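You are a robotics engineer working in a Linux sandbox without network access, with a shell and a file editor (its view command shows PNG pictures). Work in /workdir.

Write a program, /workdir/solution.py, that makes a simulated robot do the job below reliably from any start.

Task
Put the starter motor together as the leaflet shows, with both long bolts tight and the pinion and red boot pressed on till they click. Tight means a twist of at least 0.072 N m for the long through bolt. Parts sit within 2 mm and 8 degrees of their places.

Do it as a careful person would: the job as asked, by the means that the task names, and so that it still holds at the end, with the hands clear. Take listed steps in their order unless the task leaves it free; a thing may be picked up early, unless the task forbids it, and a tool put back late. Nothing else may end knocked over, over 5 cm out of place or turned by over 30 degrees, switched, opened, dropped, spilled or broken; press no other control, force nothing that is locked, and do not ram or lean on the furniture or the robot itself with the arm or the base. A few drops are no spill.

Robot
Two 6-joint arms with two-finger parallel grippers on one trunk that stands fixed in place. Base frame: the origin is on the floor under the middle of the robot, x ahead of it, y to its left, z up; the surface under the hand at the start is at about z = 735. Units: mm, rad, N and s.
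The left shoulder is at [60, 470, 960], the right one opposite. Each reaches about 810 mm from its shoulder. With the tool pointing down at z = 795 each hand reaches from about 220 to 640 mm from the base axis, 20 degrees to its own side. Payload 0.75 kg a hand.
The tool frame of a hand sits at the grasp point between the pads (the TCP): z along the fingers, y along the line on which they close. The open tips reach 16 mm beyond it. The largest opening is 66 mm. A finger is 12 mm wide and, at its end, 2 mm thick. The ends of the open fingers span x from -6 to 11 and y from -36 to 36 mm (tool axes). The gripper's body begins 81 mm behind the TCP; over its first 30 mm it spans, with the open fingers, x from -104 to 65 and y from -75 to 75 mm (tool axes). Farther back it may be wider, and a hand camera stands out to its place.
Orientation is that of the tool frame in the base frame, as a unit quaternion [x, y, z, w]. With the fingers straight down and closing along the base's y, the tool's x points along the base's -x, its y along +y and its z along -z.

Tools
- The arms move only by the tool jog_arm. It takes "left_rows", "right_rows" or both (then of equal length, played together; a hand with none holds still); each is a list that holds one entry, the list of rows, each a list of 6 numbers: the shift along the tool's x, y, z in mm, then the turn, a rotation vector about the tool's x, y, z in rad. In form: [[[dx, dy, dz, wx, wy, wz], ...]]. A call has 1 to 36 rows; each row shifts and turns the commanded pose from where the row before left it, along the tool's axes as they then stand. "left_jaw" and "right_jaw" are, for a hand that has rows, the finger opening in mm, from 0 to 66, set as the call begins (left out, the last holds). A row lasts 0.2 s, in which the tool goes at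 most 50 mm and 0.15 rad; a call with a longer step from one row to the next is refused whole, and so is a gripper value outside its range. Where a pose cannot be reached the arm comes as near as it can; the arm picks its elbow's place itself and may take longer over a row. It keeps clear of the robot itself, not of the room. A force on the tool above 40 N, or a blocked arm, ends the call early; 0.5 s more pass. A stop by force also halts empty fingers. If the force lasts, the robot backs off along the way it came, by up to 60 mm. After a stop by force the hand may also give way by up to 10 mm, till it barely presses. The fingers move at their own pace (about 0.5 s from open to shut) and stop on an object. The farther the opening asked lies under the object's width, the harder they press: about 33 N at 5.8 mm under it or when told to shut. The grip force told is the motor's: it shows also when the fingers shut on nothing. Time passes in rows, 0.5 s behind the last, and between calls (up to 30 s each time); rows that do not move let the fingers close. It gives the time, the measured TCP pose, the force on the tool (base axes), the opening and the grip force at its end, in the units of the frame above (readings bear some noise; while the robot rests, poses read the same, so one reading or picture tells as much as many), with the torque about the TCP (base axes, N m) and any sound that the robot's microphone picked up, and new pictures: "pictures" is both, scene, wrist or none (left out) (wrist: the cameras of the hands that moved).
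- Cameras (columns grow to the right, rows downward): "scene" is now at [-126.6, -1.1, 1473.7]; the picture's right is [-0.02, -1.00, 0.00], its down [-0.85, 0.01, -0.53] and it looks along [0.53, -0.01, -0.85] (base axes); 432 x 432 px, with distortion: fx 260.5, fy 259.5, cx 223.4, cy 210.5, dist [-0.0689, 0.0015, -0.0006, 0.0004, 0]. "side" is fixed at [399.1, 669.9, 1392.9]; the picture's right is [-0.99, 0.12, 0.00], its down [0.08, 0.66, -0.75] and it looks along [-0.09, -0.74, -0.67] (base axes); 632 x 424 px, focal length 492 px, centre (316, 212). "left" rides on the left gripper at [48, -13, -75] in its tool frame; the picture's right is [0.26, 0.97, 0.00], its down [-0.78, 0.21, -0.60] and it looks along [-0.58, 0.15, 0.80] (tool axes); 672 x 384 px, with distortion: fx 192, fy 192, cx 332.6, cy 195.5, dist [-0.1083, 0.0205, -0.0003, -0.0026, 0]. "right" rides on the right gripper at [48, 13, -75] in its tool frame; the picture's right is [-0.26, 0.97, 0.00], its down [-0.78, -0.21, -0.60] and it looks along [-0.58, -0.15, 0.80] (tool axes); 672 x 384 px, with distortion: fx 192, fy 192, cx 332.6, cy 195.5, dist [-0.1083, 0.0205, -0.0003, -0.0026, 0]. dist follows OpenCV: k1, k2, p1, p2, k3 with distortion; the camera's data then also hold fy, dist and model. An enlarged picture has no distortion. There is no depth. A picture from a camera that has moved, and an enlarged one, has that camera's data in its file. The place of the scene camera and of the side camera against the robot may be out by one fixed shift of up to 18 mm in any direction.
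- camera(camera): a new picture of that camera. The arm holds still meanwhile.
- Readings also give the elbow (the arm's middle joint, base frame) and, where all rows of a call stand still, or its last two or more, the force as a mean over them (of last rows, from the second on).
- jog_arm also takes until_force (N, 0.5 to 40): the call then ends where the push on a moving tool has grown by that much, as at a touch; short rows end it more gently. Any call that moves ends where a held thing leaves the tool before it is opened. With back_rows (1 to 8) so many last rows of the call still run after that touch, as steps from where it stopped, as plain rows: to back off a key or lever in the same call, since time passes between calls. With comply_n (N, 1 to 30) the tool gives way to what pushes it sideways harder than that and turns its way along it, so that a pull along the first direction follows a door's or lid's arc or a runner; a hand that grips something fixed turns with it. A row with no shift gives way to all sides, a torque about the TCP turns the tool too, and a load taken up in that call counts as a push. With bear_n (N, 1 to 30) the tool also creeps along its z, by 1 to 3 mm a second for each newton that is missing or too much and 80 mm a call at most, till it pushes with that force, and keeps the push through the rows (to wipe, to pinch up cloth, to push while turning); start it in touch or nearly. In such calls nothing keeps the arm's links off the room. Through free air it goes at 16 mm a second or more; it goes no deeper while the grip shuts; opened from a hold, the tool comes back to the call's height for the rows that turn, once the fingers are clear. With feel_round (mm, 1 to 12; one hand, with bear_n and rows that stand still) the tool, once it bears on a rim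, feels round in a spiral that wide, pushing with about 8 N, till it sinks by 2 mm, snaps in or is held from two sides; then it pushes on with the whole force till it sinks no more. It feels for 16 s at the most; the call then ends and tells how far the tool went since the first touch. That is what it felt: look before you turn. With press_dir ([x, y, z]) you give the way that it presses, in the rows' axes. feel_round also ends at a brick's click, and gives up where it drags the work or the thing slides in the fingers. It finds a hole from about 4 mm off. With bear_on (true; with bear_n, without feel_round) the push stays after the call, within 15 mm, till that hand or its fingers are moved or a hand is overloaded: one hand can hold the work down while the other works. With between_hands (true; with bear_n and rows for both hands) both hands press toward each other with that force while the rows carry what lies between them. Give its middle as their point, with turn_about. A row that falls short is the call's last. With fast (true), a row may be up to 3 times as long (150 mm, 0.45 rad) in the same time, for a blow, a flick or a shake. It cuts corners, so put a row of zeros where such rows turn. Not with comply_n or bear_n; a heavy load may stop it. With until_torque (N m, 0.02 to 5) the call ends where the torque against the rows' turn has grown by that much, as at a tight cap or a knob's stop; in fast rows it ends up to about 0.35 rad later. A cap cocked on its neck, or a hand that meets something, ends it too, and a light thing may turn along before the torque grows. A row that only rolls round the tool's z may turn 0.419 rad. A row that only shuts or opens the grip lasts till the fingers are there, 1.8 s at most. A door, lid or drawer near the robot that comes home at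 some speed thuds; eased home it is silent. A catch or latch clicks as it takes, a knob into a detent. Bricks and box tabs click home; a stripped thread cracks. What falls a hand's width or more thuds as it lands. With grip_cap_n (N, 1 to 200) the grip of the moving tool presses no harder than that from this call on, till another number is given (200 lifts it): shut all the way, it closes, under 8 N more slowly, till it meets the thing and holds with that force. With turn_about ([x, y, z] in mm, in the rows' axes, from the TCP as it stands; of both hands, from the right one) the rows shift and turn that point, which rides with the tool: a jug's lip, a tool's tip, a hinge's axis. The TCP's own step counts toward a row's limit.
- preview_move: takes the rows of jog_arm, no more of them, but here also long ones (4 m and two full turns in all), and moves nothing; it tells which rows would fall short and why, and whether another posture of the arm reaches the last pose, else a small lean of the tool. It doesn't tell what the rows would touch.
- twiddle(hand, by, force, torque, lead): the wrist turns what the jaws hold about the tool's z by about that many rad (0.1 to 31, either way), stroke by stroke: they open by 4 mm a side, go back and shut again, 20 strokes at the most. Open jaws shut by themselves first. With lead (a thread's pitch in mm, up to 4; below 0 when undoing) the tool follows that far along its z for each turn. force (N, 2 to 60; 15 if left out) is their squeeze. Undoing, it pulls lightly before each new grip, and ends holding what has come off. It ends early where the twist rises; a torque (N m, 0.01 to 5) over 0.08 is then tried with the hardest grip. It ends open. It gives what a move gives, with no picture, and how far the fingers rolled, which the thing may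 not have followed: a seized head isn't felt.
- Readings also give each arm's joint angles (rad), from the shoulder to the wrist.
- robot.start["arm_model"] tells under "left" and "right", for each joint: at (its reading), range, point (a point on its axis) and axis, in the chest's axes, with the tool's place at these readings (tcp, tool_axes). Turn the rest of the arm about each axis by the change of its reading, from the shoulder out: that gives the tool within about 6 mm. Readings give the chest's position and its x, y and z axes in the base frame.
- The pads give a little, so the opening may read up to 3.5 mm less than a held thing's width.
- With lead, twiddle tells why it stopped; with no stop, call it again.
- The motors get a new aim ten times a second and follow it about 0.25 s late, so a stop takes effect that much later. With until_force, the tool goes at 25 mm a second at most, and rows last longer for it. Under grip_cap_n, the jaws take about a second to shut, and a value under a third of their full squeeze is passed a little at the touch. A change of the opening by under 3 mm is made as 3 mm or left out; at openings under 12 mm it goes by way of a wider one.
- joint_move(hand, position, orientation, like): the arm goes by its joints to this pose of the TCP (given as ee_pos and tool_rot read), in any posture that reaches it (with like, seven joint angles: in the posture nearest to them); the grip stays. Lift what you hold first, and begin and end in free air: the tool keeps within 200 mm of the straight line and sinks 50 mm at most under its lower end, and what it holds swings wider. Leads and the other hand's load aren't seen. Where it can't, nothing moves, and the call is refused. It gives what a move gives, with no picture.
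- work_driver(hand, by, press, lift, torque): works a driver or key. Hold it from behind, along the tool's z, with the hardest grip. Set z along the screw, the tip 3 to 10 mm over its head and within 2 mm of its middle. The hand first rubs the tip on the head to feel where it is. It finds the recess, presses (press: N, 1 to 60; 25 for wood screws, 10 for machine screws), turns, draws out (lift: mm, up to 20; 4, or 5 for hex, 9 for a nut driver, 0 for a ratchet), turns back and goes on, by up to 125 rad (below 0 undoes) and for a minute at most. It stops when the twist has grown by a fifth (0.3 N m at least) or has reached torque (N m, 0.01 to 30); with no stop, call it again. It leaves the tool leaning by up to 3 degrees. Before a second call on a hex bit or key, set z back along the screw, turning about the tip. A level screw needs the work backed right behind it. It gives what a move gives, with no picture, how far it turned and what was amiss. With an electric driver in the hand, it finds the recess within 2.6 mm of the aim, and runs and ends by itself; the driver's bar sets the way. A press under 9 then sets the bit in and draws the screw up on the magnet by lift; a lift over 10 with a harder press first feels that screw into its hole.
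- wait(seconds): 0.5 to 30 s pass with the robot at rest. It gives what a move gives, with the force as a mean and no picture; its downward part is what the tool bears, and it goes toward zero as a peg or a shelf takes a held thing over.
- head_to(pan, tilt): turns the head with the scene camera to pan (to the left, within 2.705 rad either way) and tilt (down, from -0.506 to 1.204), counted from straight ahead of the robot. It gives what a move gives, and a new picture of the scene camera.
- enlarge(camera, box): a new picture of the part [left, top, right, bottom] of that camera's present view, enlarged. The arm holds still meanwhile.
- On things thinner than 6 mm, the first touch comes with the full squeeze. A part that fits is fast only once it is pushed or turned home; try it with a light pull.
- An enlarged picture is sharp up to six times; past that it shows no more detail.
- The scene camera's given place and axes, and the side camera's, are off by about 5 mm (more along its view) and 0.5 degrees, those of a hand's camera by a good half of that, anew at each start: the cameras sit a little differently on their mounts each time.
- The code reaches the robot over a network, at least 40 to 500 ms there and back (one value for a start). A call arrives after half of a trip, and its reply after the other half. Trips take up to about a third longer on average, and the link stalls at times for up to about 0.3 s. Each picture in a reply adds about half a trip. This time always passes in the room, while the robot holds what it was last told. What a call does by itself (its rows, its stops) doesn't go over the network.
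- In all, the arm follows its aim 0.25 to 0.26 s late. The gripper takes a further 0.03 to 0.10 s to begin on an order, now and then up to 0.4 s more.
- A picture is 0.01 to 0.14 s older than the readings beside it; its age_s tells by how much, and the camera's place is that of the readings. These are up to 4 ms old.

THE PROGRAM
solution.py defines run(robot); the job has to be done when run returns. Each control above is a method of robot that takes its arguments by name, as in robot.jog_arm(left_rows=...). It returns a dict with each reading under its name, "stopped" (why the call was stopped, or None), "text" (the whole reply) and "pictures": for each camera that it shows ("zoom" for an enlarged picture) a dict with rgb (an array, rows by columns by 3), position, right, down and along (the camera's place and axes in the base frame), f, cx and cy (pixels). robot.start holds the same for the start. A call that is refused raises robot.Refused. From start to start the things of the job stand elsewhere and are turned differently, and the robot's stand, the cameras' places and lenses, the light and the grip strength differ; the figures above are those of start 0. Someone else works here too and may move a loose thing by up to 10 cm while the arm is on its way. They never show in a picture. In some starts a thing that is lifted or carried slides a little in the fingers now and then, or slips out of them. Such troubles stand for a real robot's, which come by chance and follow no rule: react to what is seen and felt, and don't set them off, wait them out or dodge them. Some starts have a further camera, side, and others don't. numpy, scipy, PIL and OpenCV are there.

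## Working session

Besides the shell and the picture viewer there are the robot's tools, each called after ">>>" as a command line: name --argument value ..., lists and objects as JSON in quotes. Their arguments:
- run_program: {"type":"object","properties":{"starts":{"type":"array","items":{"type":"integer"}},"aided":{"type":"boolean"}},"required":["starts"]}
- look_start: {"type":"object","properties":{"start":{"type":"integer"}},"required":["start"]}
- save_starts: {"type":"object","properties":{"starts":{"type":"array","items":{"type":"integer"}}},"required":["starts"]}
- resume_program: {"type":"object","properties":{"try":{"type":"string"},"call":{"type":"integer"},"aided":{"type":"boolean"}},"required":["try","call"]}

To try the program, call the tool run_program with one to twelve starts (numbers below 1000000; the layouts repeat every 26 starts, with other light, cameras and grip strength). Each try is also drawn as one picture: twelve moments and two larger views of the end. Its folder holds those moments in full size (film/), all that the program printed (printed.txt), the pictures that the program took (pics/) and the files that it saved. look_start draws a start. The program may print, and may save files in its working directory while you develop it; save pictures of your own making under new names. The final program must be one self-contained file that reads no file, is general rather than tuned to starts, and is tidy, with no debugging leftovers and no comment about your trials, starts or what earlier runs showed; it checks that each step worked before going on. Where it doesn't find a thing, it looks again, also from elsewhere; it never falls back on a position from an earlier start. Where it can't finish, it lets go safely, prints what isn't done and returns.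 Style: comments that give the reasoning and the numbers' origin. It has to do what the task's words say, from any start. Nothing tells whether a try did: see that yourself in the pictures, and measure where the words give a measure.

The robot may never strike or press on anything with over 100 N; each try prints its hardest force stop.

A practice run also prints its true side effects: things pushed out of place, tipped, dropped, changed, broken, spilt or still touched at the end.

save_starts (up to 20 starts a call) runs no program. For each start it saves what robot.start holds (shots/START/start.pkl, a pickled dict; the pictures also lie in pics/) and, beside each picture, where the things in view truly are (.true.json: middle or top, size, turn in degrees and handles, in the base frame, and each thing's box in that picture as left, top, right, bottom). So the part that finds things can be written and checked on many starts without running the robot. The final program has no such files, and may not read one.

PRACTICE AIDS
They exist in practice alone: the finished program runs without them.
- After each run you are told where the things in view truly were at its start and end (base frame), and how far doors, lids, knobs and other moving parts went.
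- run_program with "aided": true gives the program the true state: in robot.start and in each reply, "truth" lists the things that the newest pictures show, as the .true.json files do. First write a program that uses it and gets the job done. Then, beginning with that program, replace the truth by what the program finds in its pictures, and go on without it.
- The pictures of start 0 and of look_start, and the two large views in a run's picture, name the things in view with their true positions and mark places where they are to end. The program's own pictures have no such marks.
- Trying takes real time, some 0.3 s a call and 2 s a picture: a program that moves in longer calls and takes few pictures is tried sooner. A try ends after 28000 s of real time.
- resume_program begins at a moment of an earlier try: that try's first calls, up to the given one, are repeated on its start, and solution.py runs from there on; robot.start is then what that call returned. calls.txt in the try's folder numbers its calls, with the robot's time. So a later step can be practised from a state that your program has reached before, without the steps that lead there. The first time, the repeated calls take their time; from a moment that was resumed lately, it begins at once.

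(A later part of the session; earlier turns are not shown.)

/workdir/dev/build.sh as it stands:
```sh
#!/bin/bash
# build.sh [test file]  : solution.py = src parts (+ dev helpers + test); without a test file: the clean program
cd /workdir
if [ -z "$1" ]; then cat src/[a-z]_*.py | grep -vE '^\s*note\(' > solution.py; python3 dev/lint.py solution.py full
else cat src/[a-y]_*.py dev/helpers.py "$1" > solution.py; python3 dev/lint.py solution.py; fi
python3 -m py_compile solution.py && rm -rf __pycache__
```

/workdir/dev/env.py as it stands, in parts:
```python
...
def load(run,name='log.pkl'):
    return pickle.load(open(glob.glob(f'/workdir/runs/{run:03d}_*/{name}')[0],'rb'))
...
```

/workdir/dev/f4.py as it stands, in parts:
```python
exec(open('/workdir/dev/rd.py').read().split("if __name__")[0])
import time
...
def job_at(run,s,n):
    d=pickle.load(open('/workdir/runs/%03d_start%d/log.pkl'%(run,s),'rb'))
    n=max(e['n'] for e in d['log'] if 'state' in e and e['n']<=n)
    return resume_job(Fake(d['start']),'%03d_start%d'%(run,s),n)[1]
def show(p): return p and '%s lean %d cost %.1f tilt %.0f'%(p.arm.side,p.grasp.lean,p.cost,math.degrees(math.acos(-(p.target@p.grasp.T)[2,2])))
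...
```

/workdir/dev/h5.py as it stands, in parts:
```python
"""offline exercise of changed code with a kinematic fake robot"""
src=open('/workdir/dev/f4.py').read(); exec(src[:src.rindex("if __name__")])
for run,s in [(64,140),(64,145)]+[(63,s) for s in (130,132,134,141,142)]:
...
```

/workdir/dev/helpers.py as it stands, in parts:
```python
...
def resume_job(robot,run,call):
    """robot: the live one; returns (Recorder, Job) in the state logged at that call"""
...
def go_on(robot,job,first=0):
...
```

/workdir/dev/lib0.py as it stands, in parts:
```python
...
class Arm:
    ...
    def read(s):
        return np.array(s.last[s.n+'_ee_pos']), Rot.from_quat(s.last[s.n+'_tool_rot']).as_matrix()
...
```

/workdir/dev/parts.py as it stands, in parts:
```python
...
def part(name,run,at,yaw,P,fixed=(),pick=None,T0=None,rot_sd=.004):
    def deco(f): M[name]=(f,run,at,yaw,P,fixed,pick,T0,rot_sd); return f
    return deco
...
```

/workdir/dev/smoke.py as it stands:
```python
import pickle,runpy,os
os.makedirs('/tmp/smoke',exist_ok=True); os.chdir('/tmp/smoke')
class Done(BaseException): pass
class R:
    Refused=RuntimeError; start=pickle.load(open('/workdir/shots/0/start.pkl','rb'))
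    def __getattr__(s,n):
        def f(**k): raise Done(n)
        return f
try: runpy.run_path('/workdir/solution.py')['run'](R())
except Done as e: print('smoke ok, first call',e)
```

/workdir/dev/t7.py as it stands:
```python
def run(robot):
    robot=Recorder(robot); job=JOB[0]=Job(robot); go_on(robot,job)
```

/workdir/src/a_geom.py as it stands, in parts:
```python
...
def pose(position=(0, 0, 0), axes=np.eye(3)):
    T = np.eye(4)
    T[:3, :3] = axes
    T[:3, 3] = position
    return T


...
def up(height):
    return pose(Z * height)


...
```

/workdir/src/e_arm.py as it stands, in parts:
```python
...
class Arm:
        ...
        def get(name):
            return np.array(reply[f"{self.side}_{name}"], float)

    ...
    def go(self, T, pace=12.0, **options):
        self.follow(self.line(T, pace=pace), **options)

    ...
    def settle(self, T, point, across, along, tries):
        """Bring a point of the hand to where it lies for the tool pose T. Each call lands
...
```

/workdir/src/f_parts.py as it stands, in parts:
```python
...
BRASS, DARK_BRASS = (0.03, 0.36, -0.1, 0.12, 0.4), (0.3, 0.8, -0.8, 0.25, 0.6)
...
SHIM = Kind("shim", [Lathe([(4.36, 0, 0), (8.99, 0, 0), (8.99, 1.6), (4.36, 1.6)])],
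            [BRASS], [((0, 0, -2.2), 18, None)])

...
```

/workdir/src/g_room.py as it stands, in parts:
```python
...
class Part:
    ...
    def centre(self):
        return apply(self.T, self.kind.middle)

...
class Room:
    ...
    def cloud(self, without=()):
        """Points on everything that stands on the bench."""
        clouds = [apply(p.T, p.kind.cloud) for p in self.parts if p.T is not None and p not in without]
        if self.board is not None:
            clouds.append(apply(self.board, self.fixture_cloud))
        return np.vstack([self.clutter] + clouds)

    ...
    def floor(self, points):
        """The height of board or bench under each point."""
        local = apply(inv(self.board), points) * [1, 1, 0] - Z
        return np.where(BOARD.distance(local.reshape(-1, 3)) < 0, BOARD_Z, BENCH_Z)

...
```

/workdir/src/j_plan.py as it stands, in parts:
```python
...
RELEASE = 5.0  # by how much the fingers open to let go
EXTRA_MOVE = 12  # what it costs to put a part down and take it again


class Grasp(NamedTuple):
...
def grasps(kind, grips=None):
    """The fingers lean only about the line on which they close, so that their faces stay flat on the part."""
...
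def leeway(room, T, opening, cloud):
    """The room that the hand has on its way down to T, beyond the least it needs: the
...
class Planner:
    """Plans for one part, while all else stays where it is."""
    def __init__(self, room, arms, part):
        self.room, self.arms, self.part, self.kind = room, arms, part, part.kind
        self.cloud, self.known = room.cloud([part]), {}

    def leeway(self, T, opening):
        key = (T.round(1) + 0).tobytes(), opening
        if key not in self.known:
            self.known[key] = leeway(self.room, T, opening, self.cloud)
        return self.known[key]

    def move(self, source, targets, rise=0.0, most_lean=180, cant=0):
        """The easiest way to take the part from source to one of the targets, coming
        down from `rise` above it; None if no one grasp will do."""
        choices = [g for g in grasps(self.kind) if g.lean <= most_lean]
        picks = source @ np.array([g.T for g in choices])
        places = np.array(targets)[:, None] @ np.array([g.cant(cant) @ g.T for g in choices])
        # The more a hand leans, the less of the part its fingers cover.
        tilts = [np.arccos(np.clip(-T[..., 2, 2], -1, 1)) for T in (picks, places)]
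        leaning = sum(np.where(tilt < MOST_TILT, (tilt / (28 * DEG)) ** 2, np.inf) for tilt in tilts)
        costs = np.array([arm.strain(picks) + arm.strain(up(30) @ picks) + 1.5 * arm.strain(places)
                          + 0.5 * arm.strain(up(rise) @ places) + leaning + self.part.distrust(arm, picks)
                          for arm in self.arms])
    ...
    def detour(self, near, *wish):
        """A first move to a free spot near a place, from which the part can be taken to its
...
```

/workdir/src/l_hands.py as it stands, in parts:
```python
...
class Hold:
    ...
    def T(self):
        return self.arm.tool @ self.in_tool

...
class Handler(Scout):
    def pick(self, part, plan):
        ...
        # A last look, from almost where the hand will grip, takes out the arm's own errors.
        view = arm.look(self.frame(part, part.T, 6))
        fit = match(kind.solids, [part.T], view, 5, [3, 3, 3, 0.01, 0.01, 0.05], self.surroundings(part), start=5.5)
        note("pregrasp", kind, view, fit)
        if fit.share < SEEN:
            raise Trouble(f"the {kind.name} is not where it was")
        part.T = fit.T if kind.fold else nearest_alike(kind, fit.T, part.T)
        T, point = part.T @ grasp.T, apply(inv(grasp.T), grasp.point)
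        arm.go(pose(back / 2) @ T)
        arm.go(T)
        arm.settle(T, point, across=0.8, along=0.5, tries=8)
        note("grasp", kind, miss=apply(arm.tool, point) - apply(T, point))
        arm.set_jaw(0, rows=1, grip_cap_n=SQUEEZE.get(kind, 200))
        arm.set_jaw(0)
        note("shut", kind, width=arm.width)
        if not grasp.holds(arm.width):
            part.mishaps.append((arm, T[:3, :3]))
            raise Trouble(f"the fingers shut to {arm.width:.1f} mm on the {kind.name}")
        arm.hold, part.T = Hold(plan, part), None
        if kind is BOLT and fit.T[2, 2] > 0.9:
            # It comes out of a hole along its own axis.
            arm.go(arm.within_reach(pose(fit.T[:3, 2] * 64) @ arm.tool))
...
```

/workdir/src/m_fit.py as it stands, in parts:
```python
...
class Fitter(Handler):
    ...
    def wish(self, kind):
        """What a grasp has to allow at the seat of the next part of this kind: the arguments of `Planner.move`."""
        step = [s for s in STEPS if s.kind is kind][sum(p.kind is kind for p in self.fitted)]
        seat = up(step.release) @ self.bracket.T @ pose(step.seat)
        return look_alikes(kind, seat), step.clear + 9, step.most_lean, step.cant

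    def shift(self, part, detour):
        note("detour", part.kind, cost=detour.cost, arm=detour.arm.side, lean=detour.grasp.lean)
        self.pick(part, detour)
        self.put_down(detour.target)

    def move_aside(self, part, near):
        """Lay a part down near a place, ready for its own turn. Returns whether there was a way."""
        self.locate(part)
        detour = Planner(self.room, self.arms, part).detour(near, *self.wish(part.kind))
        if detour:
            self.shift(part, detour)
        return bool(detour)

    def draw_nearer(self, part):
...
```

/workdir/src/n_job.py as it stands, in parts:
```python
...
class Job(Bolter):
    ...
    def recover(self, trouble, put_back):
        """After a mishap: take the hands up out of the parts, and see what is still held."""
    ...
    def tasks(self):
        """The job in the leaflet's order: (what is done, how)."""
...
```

```bash
cd /workdir; python3 - <<'E'
def sub(f,a,b):
    s=open(f).read(); assert s.count(a)==1,(f,a,s.count(a)); open(f,'w').write(s.replace(a,b))
sub('src/f_parts.py','[BRASS], [((0, 0, -2.2), 18, None)])','[BRASS], [((0, 0, -3.8), 18, None)])')
sub('src/j_plan.py','''EXTRA_MOVE = 12  # what it costs to put a part down and take it again
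''','''EXTRA_MOVE = 12  # what it costs to put a part down and take it again
OFF_ITS_POSTS = (((0, 0, 1), 18, None),)  # a shim that lies flat is just thick enough for upright fingers that touch the top
''')
sub('src/j_plan.py','''        self.cloud, self.known = room.cloud([part]), {}
''','''        self.cloud, self.known, self.grasps = room.cloud([part]), {}, grasps(part.kind)
        if part.kind is SHIM and part.T is not None and part.centre[2] < room.floor(part.centre)[0] + 3.5:
            self.grasps = [g for g in grasps(SHIM, OFF_ITS_POSTS) if g.lean <= 12]
''')
sub('src/j_plan.py','choices = [g for g in grasps(self.kind) if g.lean <= most_lean]','choices = [g for g in self.grasps if g.lean <= most_lean]')
sub('src/l_hands.py','''        arm.settle(T, point, across=0.8, along=0.5, tries=8)
''','''        arm.settle(T, point, across=0.8, along=0.5, tries=8)
        if kind is SHIM and grasp.point[2] > 0:
            arm.go(up(-5) @ T, free=False)
''')
E
cat > dev/x6.py <<'E'
def run(robot):
    robot,job=resume_job(robot,'065_start179',344)
    job.recover(None,False); plain=list(job.tasks())
    job.tasks=lambda: plain[9:10]
    print(plain[9][0]); go_on(robot,job)
E
dev/build.sh dev/x6.py
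```

```text
(no output)
```

>>> resume_program --try "065_start179" --call 344 --aided true

```text
start 179: the program ran to its end; ended at 1625 s after 597 calls; force stops 0; side effects: none; picture: runs/069_start179/film.png
truly, at the start (base frame, mm): starter end bracket middle [362.0, -80.0, 756.0], turned -90.0 degrees; ball bearing middle [305.0, 20.0, 756.0], turned -90.0 degrees; brown brush holder middle [305.0, 95.0, 758.0], turned -90.0 degrees; carbon brush middle [465.0, -131.0, 751.0], turned -83.0 degrees; carbon brush middle [423.0, 177.0, 751.0], turned 108.0 degrees; starter armature middle [396.0, 110.0, 795.0], turned -147.0 degrees; red seal ring middle [305.0, 175.0, 754.0], turned -90.0 degrees; black magnet housing middle [478.0, 115.0, 773.0], turned 19.0 degrees; brass shim middle [305.0, -175.0, 754.0], turned -90.0 degrees; starter nose cover middle [315.0, -250.0, 756.0], turned -90.0 degrees; long through bolt middle [435.0, -285.0, 782.0], turned -90.0 degrees; long through bolt middle [435.0, -335.0, 782.0], turned -90.0 degrees; steel pinion middle [503.0, -75.0, 741.0], turned -97.0 degrees; red terminal boot middle [459.0, -13.0, 752.0], turned 161.0 degrees; green cross screwdriver middle [230.0, -230.0, 760.0], turned -90.0 degrees; starter parts board middle [335.0, -80.0, 765.0], turned -90.0 degrees
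truly, at the end (base frame, mm): starter end bracket middle [363.0, -81.0, 756.0], turned -93.0 degrees; starter armature middle [361.0, -81.0, 798.0], turned 157.0 degrees; red seal ring middle [361.0, -81.0, 757.0], turned -138.0 degrees; black magnet housing middle [361.0, -81.0, 787.0], turned 32.0 degrees; brass shim middle [320.0, -175.0, 746.0], turned -128.0 degrees; starter nose cover middle [316.0, -259.0, 756.0], turned -102.0 degrees; long through bolt middle [435.0, -286.0, 782.0], turned -90.0 degrees; long through bolt middle [435.0, -336.0, 782.0], turned -90.0 degrees; steel pinion middle [503.0, -75.0, 741.0], turned -97.0 degrees; yellow patch lead middle [464.0, -565.0, 737.0]; orange work shirt middle [539.0, 445.0, 781.0], its own corners (two of the hem, then the upper outer ends) [[499.0, 485.0, 737.0], [433.0, 410.0, 737.0], [555.0, 385.0, 736.0], [463.0, 551.0, 736.0]], the middle of its top edge [540.0, 447.0, 737.0], 12% lying open; yellow plug middle [559.0, -529.0, 741.0], turned -90.0 degrees; red patch lead middle [464.0, -695.0, 737.0]; yellow plug middle [559.0, -601.0, 741.0], turned -90.0 degrees; green cross screwdriver middle [230.0, -231.0, 760.0], turned -90.0 degrees
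fitting the shim
Setback: there is no way to take hold of the shim.
Setback: there is no way to take hold of the shim.
Setback: there is no way to take hold of the shim.
Setback: there is no way to take hold of the shim.
Setback: there is no way to take hold of the shim.
GAVE UP fitting the shim there is no way to take hold of the shim
cpu 132
```

```bash
cd /workdir; python3 dev/rd.py 69 179 | cut -c1-170 | tail -40
```

```text
827 1441s locate cover 0.54
827 1441s detour cover cost=0.00 arm=right lean=0
829 1444s pregrasp cover 0.51
832 1450s grasp cover [-0.2 0.2 0.2]
834 1452s shut cover width=25.00
836 1454s hold cover [-0.3 -0.1 -0.1|0.1 -0.5 -0.1] 0.49
838 1456s hold cover [-0.0 0.0 0.0|-0.0 -0.0 -0.0] 0.48
848 1472s locate shim 0.59
850 1478s locate cover 0.53
850 1478s detour cover cost=0.00 arm=right lean=0
852 1481s pregrasp cover 0.51
856 1488s grasp cover [0.5 -0.1 0.1]
858 1490s shut cover width=25.00
860 1493s hold cover [0.1 -0.1 0.0|0.0 -0.7 -0.2] 0.49
862 1494s hold cover [0.0 -0.0 -0.0|0.0 0.2 0.1] 0.48
872 1510s locate shim 0.58
874 1516s locate cover 0.53
874 1516s detour cover cost=0.00 arm=right lean=0
876 1520s pregrasp cover 0.51
878 1524s grasp cover [0.4 0.6 -0.0]
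880 1526s shut cover width=25.00
882 1528s hold cover [-0.1 -0.0 -0.1|-0.3 -0.5 -0.1] 0.48
884 1530s hold cover [-0.0 -0.0 -0.0|-0.1 0.0 -0.0] 0.47
894 1546s locate shim 0.58
896 1552s locate cover 0.53
896 1552s detour cover cost=0.00 arm=right lean=0
898 1555s pregrasp cover 0.51
901 1561s grasp cover [0.2 -0.0 0.4]
903 1563s shut cover width=25.00
905 1565s hold cover [-0.4 -0.1 -0.1|0.2 -0.5 -0.1] 0.50
907 1567s hold cover [0.0 -0.0 0.0|-0.1 0.1 0.0] 0.48
917 1583s locate shim 0.58
919 1588s locate cover 0.54
919 1588s detour cover cost=0.00 arm=right lean=0
921 1592s pregrasp cover 0.51
924 1597s grasp cover [-0.6 0.5 0.3]
926 1600s shut cover width=25.00
928 1602s hold cover [0.2 -0.1 -0.2|0.1 -0.3 -0.0] 0.48
930 1604s hold cover [-0.0 -0.0 0.0|0.0 0.0 0.0] 0.49
938 1618s trouble  why=there is no way to take hold of the shim
```

```bash
cd /workdir; cat > /tmp/q.py <<'E'
src=open('dev/f4.py').read(); exec(src[:src.rindex("if __name__")])
d=pickle.load(open('runs/069_start179/log.pkl','rb'))
print([(e['n'],e['T'][:3,3],e['T'][2,2]) for e in d['log'] if e.get('what')=='locate' and e['kind']=='shim'][:5])
j=job_at(69,179,400); part=[p for p in j.room.parts if p.kind is SHIM][0]
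print(part.T, j.room.floor(part.centre))
P=Planner(j.room,j.arms,part); print(len(P.grasps)); 
print([round(P.leeway(part.T@g.T,g.opening),1) for g in P.grasps[:30]])
w=j.wish(SHIM); print(show(P.move(part.T,*w)))
print([round(P.leeway(w[0][0]@g.T,23),1) for g in P.grasps[:30]])
E
python3 /tmp/q.py; cat dev/sc.py | head -20; cat dev/env.py
```

```text
[(359, array([ 325.12, -183.89,  741.99]), np.float64(0.9999970225258845)), (382, array([ 325.17, -184.12,  742.3 ]), np.float64(0.9999964454668572)), (404, array([ 325.24, -184.01,  742.11]), np.float64(0.9999940348858537)), (426, array([ 325.28, -184.15,  741.94]), np.float64(0.9999977668755886)), (449, array([ 325.15, -184.08,  742.22]), np.float64(0.9999971094461174))]
[[   1.      0.      0.    325.17]
 [  -0.      1.      0.   -184.12]
 [  -0.     -0.      1.    742.3 ]
 [   0.      0.      0.      1.  ]] [745.]
120
[np.float64(-2.5), np.float64(-2.5), np.float64(-2.5), np.float64(-2.5), np.float64(-2.5), np.float64(-2.5), np.float64(-2.5), np.float64(-2.5), np.float64(-2.5), np.float64(-2.5), np.float64(-12.3), np.float64(-12.3), np.float64(-2.5), np.float64(-2.5), np.float64(-2.5), np.float64(-2.5), np.float64(-2.5), np.float64(-2.5), np.float64(-2.5), np.float64(-2.5), np.float64(-2.5), np.float64(-2.5), np.float64(-2.5), np.float64(-2.5), np.float64(-2.8), np.float64(-2.9), np.float64(-2.9), np.float64(-2.9), np.float64(-2.8), np.float64(-2.8)]
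None
[np.float64(4.5), np.float64(4.5), np.float64(4.5), np.float64(4.5), np.float64(4.6), np.float64(4.6), np.float64(4.6), np.float64(4.6), np.float64(4.6), np.float64(4.5), np.float64(4.5), np.float64(4.5), np.float64(4.5), np.float64(4.5), np.float64(4.5), np.float64(4.5), np.float64(4.6), np.float64(4.6), np.float64(4.6), np.float64(4.6), np.float64(4.6), np.float64(4.5), np.float64(4.5), np.float64(4.5), np.float64(4.5), np.float64(4.4), np.float64(4.6), np.float64(4.5), np.float64(4.7), np.float64(4.6)]
exec(open('/workdir/dev/env.py').read()); sys.path.append('/workdir/dev')
def unpack(p): return {**p,'rgb':cv2.imdecode(p['rgb'],1)}
def tiles(d): return [View(unpack(l['pic'])) for l in d['log'] if l['tag']=='tile']
def full(d): return [View(unpack(l['pic'])) for l in d['log'] if l['tag']=='scene'][0]
def ortho(views,z,x0=200,x1=720,y0=-480,y1=480,s=1.5):
    xs=np.arange(x1,x0,-1/s); ys=np.arange(y1,y0,-1/s)
    P=np.stack([*np.meshgrid(xs,ys,indexing='ij'),np.full((len(xs),len(ys)),z)],-1)
    out=np.zeros(P.shape,np.uint8)
    for v in views:
        px=v.project(P).astype(np.float32); m=v.shows(P,1)
        out[m]=cv2.remap(v.rgb,px[...,0],px[...,1],cv2.INTER_LINEAR)[m]
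    return out
exec(open('/workdir/dev/helpers.py').read())
def mosaic(views,s=1.5):
    eye=views[0].eye; x1,y1=720,500
    f=s*(eye[2]-745)
    rgb=ortho(views,745,x0=200,x1=x1,y0=-y1,y1=y1,s=s)
    return View(dict(rgb=rgb,f=f,cx=(y1-eye[1])*s,cy=(x1-eye[0])*s),pose(eye,np.c_[-Y,-X,-Z]))
def true_parts(truth):
    out=truth_parts(truth)
"""exec all src parts into this namespace"""
import glob, pickle, sys, os, time
for _f in sorted(glob.glob('/workdir/src/[a-y]_*.py')):
    exec(compile(open(_f).read(), _f, 'exec'))
np.set_printoptions(precision=2,suppress=True,linewidth=170)
def load(run,name='log.pkl'):
    return pickle.load(open(glob.glob(f'/workdir/runs/{run:03d}_*/{name}')[0],'rb'))
def draw(view,bodies,k=2,others=(),pitch=None,crop=None,cols=((0,255,0),(255,0,255),(0,255,255),(255,128,0))):
    im=cv2.resize(view.rgb[...,::-1],None,fx=k,fy=k,interpolation=cv2.INTER_CUBIC)
    allp=[]
    for i,(solids,T) in enumerate(bodies):
        p,t=visible_edges(solids,T,view,pitch or 4/view.scale(T[:3,3]),[b for j,b in enumerate(bodies) if j!=i]+list(others))
        px=(view.project(apply(T,p))+0.5)*k-0.5; allp.append(px)
        for u,v in px: cv2.circle(im,(int(u*16),int(v*16)),10,cols[i%len(cols)],-1,cv2.LINE_AA,4)
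    if crop is not None and len(allp[0]):
        c=(allp[0].min(0)+allp[0].max(0))/2
        return cv2.getRectSubPix(im,crop,(float(int(c[0])),float(int(c[1]))))
    return im
def sheet(ims,cols,out='/tmp/a.png',scale=1):
    h=max(i.shape[0] for i in ims); w=max(i.shape[1] for i in ims); rows=(len(ims)+cols-1)//cols
    M=np.zeros((rows*h,cols*w,3),np.uint8)
    for k,i in enumerate(ims): M[k//cols*h:k//cols*h+i.shape[0],k%cols*w:k%cols*w+i.shape[1]]=i
    if scale!=1: M=cv2.resize(M,None,fx=scale,fy=scale,interpolation=cv2.INTER_AREA)
    cv2.imwrite(out,M)
def label(im,s):
    cv2.putText(im,str(s),(2,13),0,0.45,(0,0,0),3); cv2.putText(im,str(s),(2,13),0,0.45,(0,255,255),1); return im
def loads(run,name='log.pkl'):
    return {int(f.split('start')[1].split('/')[0]):pickle.load(open(f,'rb')) for f in sorted(glob.glob(f'/workdir/runs/{run:03d}_*/{name}'))}
PAL=[(255,0,0),(0,160,0),(0,0,255),(200,0,200),(0,160,200),(90,90,90),(200,160,0),(0,0,0)]
def plot(series,xr,yr,w=330,h=240,title=''):
    im=np.full((h,w,3),255,np.uint8); f=lambda x,y:(int((x-xr[0])/(xr[1]-xr[0])*w),int(h-(y-yr[0])/(yr[1]-yr[0])*h))
    def ticks(r):
        s=10**np.floor(np.log10((r[1]-r[0])/3)); s*=[1,2,5][int(np.searchsorted([2,5],(r[1]-r[0])/3/s,'right'))]; return np.arange(np.ceil(r[0]/s),r[1]/s)*s
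    for x in ticks(xr): cv2.line(im,f(x,yr[0]),f(x,yr[1]),(215,)*3); cv2.putText(im,'%g'%x,(f(x,0)[0],h-3),0,.33,(0,0,0))
    for y in ticks(yr): cv2.line(im,f(xr[0],y),f(xr[1],y),(215,)*3); cv2.putText(im,'%g'%y,(1,f(0,y)[1]),0,.33,(0,0,0))
    for k,s in enumerate(series):
        for x,y in s: cv2.circle(im,f(x,y),2,PAL[k%8],-1)
    cv2.putText(im,title,(30,12),0,.4,(0,0,0)); cv2.rectangle(im,(0,0),(w-1,h-1),(0,0,0)); return im
```

```bash
cd /workdir; python3 - <<'E'
def sub(f,a,b):
    s=open(f).read(); assert s.count(a)==1,(f,a,s.count(a)); open(f,'w').write(s.replace(a,b))
sub('src/j_plan.py','''OFF_ITS_POSTS = (((0, 0, 1), 18, None),)  # a shim that lies flat is just thick enough for upright fingers that touch the top
''','''# A shim that has fallen off its 8 mm posts is just thick enough for upright fingers that
# touch the top. Their way is planned to end above it, and they feel their way down from there.
OVER_THE_SHIM = (((0, 0, 5), 18, None),)
''')
sub('src/j_plan.py','''room.floor(part.centre)[0] + 3.5:
            self.grasps = [g for g in grasps(SHIM, OFF_ITS_POSTS) if g.lean <= 12]''','''room.floor(part.centre)[0] + 4:
            self.grasps = [g for g in grasps(SHIM, OVER_THE_SHIM) if g.lean <= 12]''')
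sub('src/l_hands.py','''            arm.go(up(-5) @ T, free=False)
''','''            arm.go(up(-4 - grasp.point[2]) @ T, free=False)
''')
sub('src/m_fit.py','''        if detour:
            self.shift(part, detour)
        return bool(detour)
''','''        if not detour or np.linalg.norm((detour.target - part.T)[:2, 3]) < 30:
            return False
        self.shift(part, detour)
        return True
''')
E
python3 /tmp/q.py | tail -3 | cut -c1-200; python3 - <<'E'
exec(open('/workdir/dev/env.py').read())
z=[]
for f in glob.glob('/workdir/runs/06[345]*/log.pkl')+glob.glob('/workdir/runs/059*/log.pkl'):
    L=[e for e in pickle.load(open(f,'rb'))['log'] if e.get('what')=='locate' and e['kind']=='shim' and e['share']>.47]
    if L: z.append(L[0]['T'][2,3])
print(np.sort(z))
E
sed -i 's/robot,job=resume_job(robot,.065_start179.,344)/&; robot.limit=480/' dev/x6.py; dev/build.sh dev/x6.py
```

```text
[np.float64(1.5), np.float64(1.5), np.float64(1.5), np.float64(1.5), np.float64(1.5), np.float64(1.5), np.float64(1.5), np.float64(1.5), np.float64(1.5), np.float64(1.5), np.float64(-8.3), np.float64(
right lean 0 cost 0.8 tilt 0
[np.float64(5.4), np.float64(5.6), np.float64(5.8), np.float64(6.1), np.float64(6.2), np.float64(6.4), np.float64(5.7), np.float64(5.6), np.float64(5.3), np.float64(5.4), np.float64(5.2), np.float64(5
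[748.55 748.66 748.68 748.81 749.02 749.05 749.15 750.57 750.9  751.45 752.   752.49 752.83 752.86 752.92 753.25 753.26 753.3  753.43 753.49 753.69 753.87 754.23 754.39
 754.68 754.8  754.99 755.04]
```

```bash
cd /workdir; python3 - <<'E'
def sub(f,a,b):
    s=open(f).read(); assert s.count(a)==1,(f,a,s.count(a)); open(f,'w').write(s.replace(a,b))
sub('src/j_plan.py','''# A shim that has fallen off its 8 mm posts is just thick enough for upright fingers that
# touch the top. Their way is planned to end above it, and they feel their way down from there.
OVER_THE_SHIM = (((0, 0, 5), 18, None),)
''','')
sub('src/j_plan.py','''        self.cloud, self.known, self.grasps = room.cloud([part]), {}, grasps(part.kind)
        if part.kind is SHIM and part.T is not None and part.centre[2] < room.floor(part.centre)[0] + 4:
            self.grasps = [g for g in grasps(SHIM, OVER_THE_SHIM) if g.lean <= 12]
''','''        self.cloud, self.known = room.cloud([part]), {}
''')
sub('src/j_plan.py','''        choices = [g for g in self.grasps if g.lean <= most_lean]
''','''        if self.kind is SHIM:
            # Off its 8 mm posts, it is just thick enough for fingertips that the board stops short.
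            source = up(max(self.room.floor(source[:3, 3])[0] + 8 - source[2, 3], 0)) @ source
        choices = [g for g in grasps(self.kind) if g.lean <= most_lean]
''')
sub('src/l_hands.py','''        if kind is SHIM and grasp.point[2] > 0:
            arm.go(up(-4 - grasp.point[2]) @ T, free=False)
''','')
E
dev/build.sh dev/x6.py
```

```text
(no output)
```

>>> resume_program --try "065_start179" --call 344 --aided true

```text
start 179: the program ran to its end; ended at 778 s after 81 calls; force stops 0; side effects: none; picture: runs/070_start179/film.png
truly, at the start (base frame, mm): starter end bracket middle [362.0, -80.0, 756.0], turned -90.0 degrees; ball bearing middle [305.0, 20.0, 756.0], turned -90.0 degrees; brown brush holder middle [305.0, 95.0, 758.0], turned -90.0 degrees; carbon brush middle [465.0, -131.0, 751.0], turned -83.0 degrees; carbon brush middle [423.0, 177.0, 751.0], turned 108.0 degrees; starter armature middle [396.0, 110.0, 795.0], turned -147.0 degrees; red seal ring middle [305.0, 175.0, 754.0], turned -90.0 degrees; black magnet housing middle [478.0, 115.0, 773.0], turned 19.0 degrees; brass shim middle [305.0, -175.0, 754.0], turned -90.0 degrees; starter nose cover middle [315.0, -250.0, 756.0], turned -90.0 degrees; long through bolt middle [435.0, -285.0, 782.0], turned -90.0 degrees; long through bolt middle [435.0, -335.0, 782.0], turned -90.0 degrees; steel pinion middle [503.0, -75.0, 741.0], turned -97.0 degrees; red terminal boot middle [459.0, -13.0, 752.0], turned 161.0 degrees; green cross screwdriver middle [230.0, -230.0, 760.0], turned -90.0 degrees; starter parts board middle [335.0, -80.0, 765.0], turned -90.0 degrees
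truly, at the end (base frame, mm): starter end bracket middle [363.0, -81.0, 756.0], turned -93.0 degrees; brown brush holder middle [361.0, -81.0, 763.0], turned -94.0 degrees; starter armature middle [361.0, -81.0, 798.0], turned 157.0 degrees; red seal ring middle [361.0, -81.0, 757.0], turned -138.0 degrees; black magnet housing middle [361.0, -81.0, 787.0], turned 32.0 degrees; brass shim middle [361.0, -80.0, 813.0], turned -102.0 degrees; starter nose cover middle [315.0, -251.0, 756.0], turned -90.0 degrees; long through bolt middle [435.0, -286.0, 782.0], turned -90.0 degrees; long through bolt middle [435.0, -336.0, 782.0], turned -90.0 degrees; steel pinion middle [503.0, -75.0, 741.0], turned -97.0 degrees; yellow patch lead middle [464.0, -565.0, 737.0]; orange work shirt middle [539.0, 445.0, 781.0], its own corners (two of the hem, then the upper outer ends) [[499.0, 485.0, 737.0], [433.0, 410.0, 737.0], [555.0, 385.0, 736.0], [463.0, 551.0, 736.0]], the middle of its top edge [540.0, 447.0, 737.0], 12% lying open; yellow plug middle [559.0, -529.0, 741.0], turned -90.0 degrees; red patch lead middle [464.0, -695.0, 737.0]; yellow plug middle [559.0, -601.0, 741.0], turned -90.0 degrees; green cross screwdriver middle [230.0, -231.0, 760.0], turned -90.0 degrees
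fitting the shim
Setback: the right hand has met something.
DONE
cpu 15
```

```bash
cd /workdir; python3 dev/rd.py 70 179 | cut -c1-170 | tail -40
```

```text
348 660s begin  task=0
359 678s locate shim 0.59
359 678s plan shim cost=0.00 arm=right lean=0
361 681s pregrasp shim 0.55
367 690s trouble  why=the right hand has met something
372 698s locate shim 0.58
372 698s plan shim cost=0.00 arm=right lean=0
374 701s pregrasp shim 0.59
392 724s grasp shim [1.7 1.5 4.1]
394 726s shut shim width=17.20
397 729s hold shim [0.2 0.0 0.0|-0.4 -3.5 0.0] 0.65
399 735s hold shim [-0.3 -0.1 0.2|0.2 2.6 0.0] 0.60
400 735s motor brack [-0.4 -1.0 0.0|-0.1 -0.3 0.1] 0.51
400 735s refit armat [0.4 -0.2 -0.3|-0.2 0.1 0.0] 0.60
403 741s hold shim [0.0 -0.0 -0.1|0.2 -0.0 0.0] 0.62
404 741s motor brack [0.1 -0.1 -0.4|-0.2 -0.1 -0.0] 0.59
404 741s refit armat [0.1 -0.1 -0.1|0.1 0.0 -0.0] 0.62
408 748s settled shim [0.6 0.2 0.0]
   lower 32.5(0.7,0.7) 26.6(0.3,-0.1) 19.3(-0.1,-0.5) 12.9(-0.4,-1.0) 7.1(0.2,-0.2) 1.3(-0.6,-0.7) -0.0(0.8,1.2)
421 767s motor brack [-0.3 0.1 -0.1|-0.1 -0.0 0.0] 0.56
422 767s inspect shim [0.2 0.3 0.6|-0.9 0.5 -0.1] free=[0.1 0.2 0.7|-1.7 0.6 -0.0] free_share=0.70 0.70
422 767s end  
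```

```bash
cd /workdir; python3 - <<'E'
def sub(f,a,b):
    s=open(f).read(); assert s.count(a)==1,(f,a,s.count(a)); open(f,'w').write(s.replace(a,b))
sub('src/l_hands.py','''        arm.go(pose(back / 2) @ T)
        arm.go(T)
        arm.settle(T, point, across=0.8, along=0.5, tries=8)
''','''        # Beside a shim that has fallen off its posts, the board stops the fingertips on their last 5 mm.
        short = up(5 * (kind is SHIM)) @ T
        arm.go(pose(back / 2) @ T)
        arm.go(short)
        arm.settle(short, point, across=0.8, along=0.5, tries=8)
        if kind is SHIM:
            arm.go(T, free=False)
''')
E
cp -r src bak/src_14; dev/build.sh dev/t7.py; python3 dev/smoke.py
```

```text
smoke ok, first call joint_move
```

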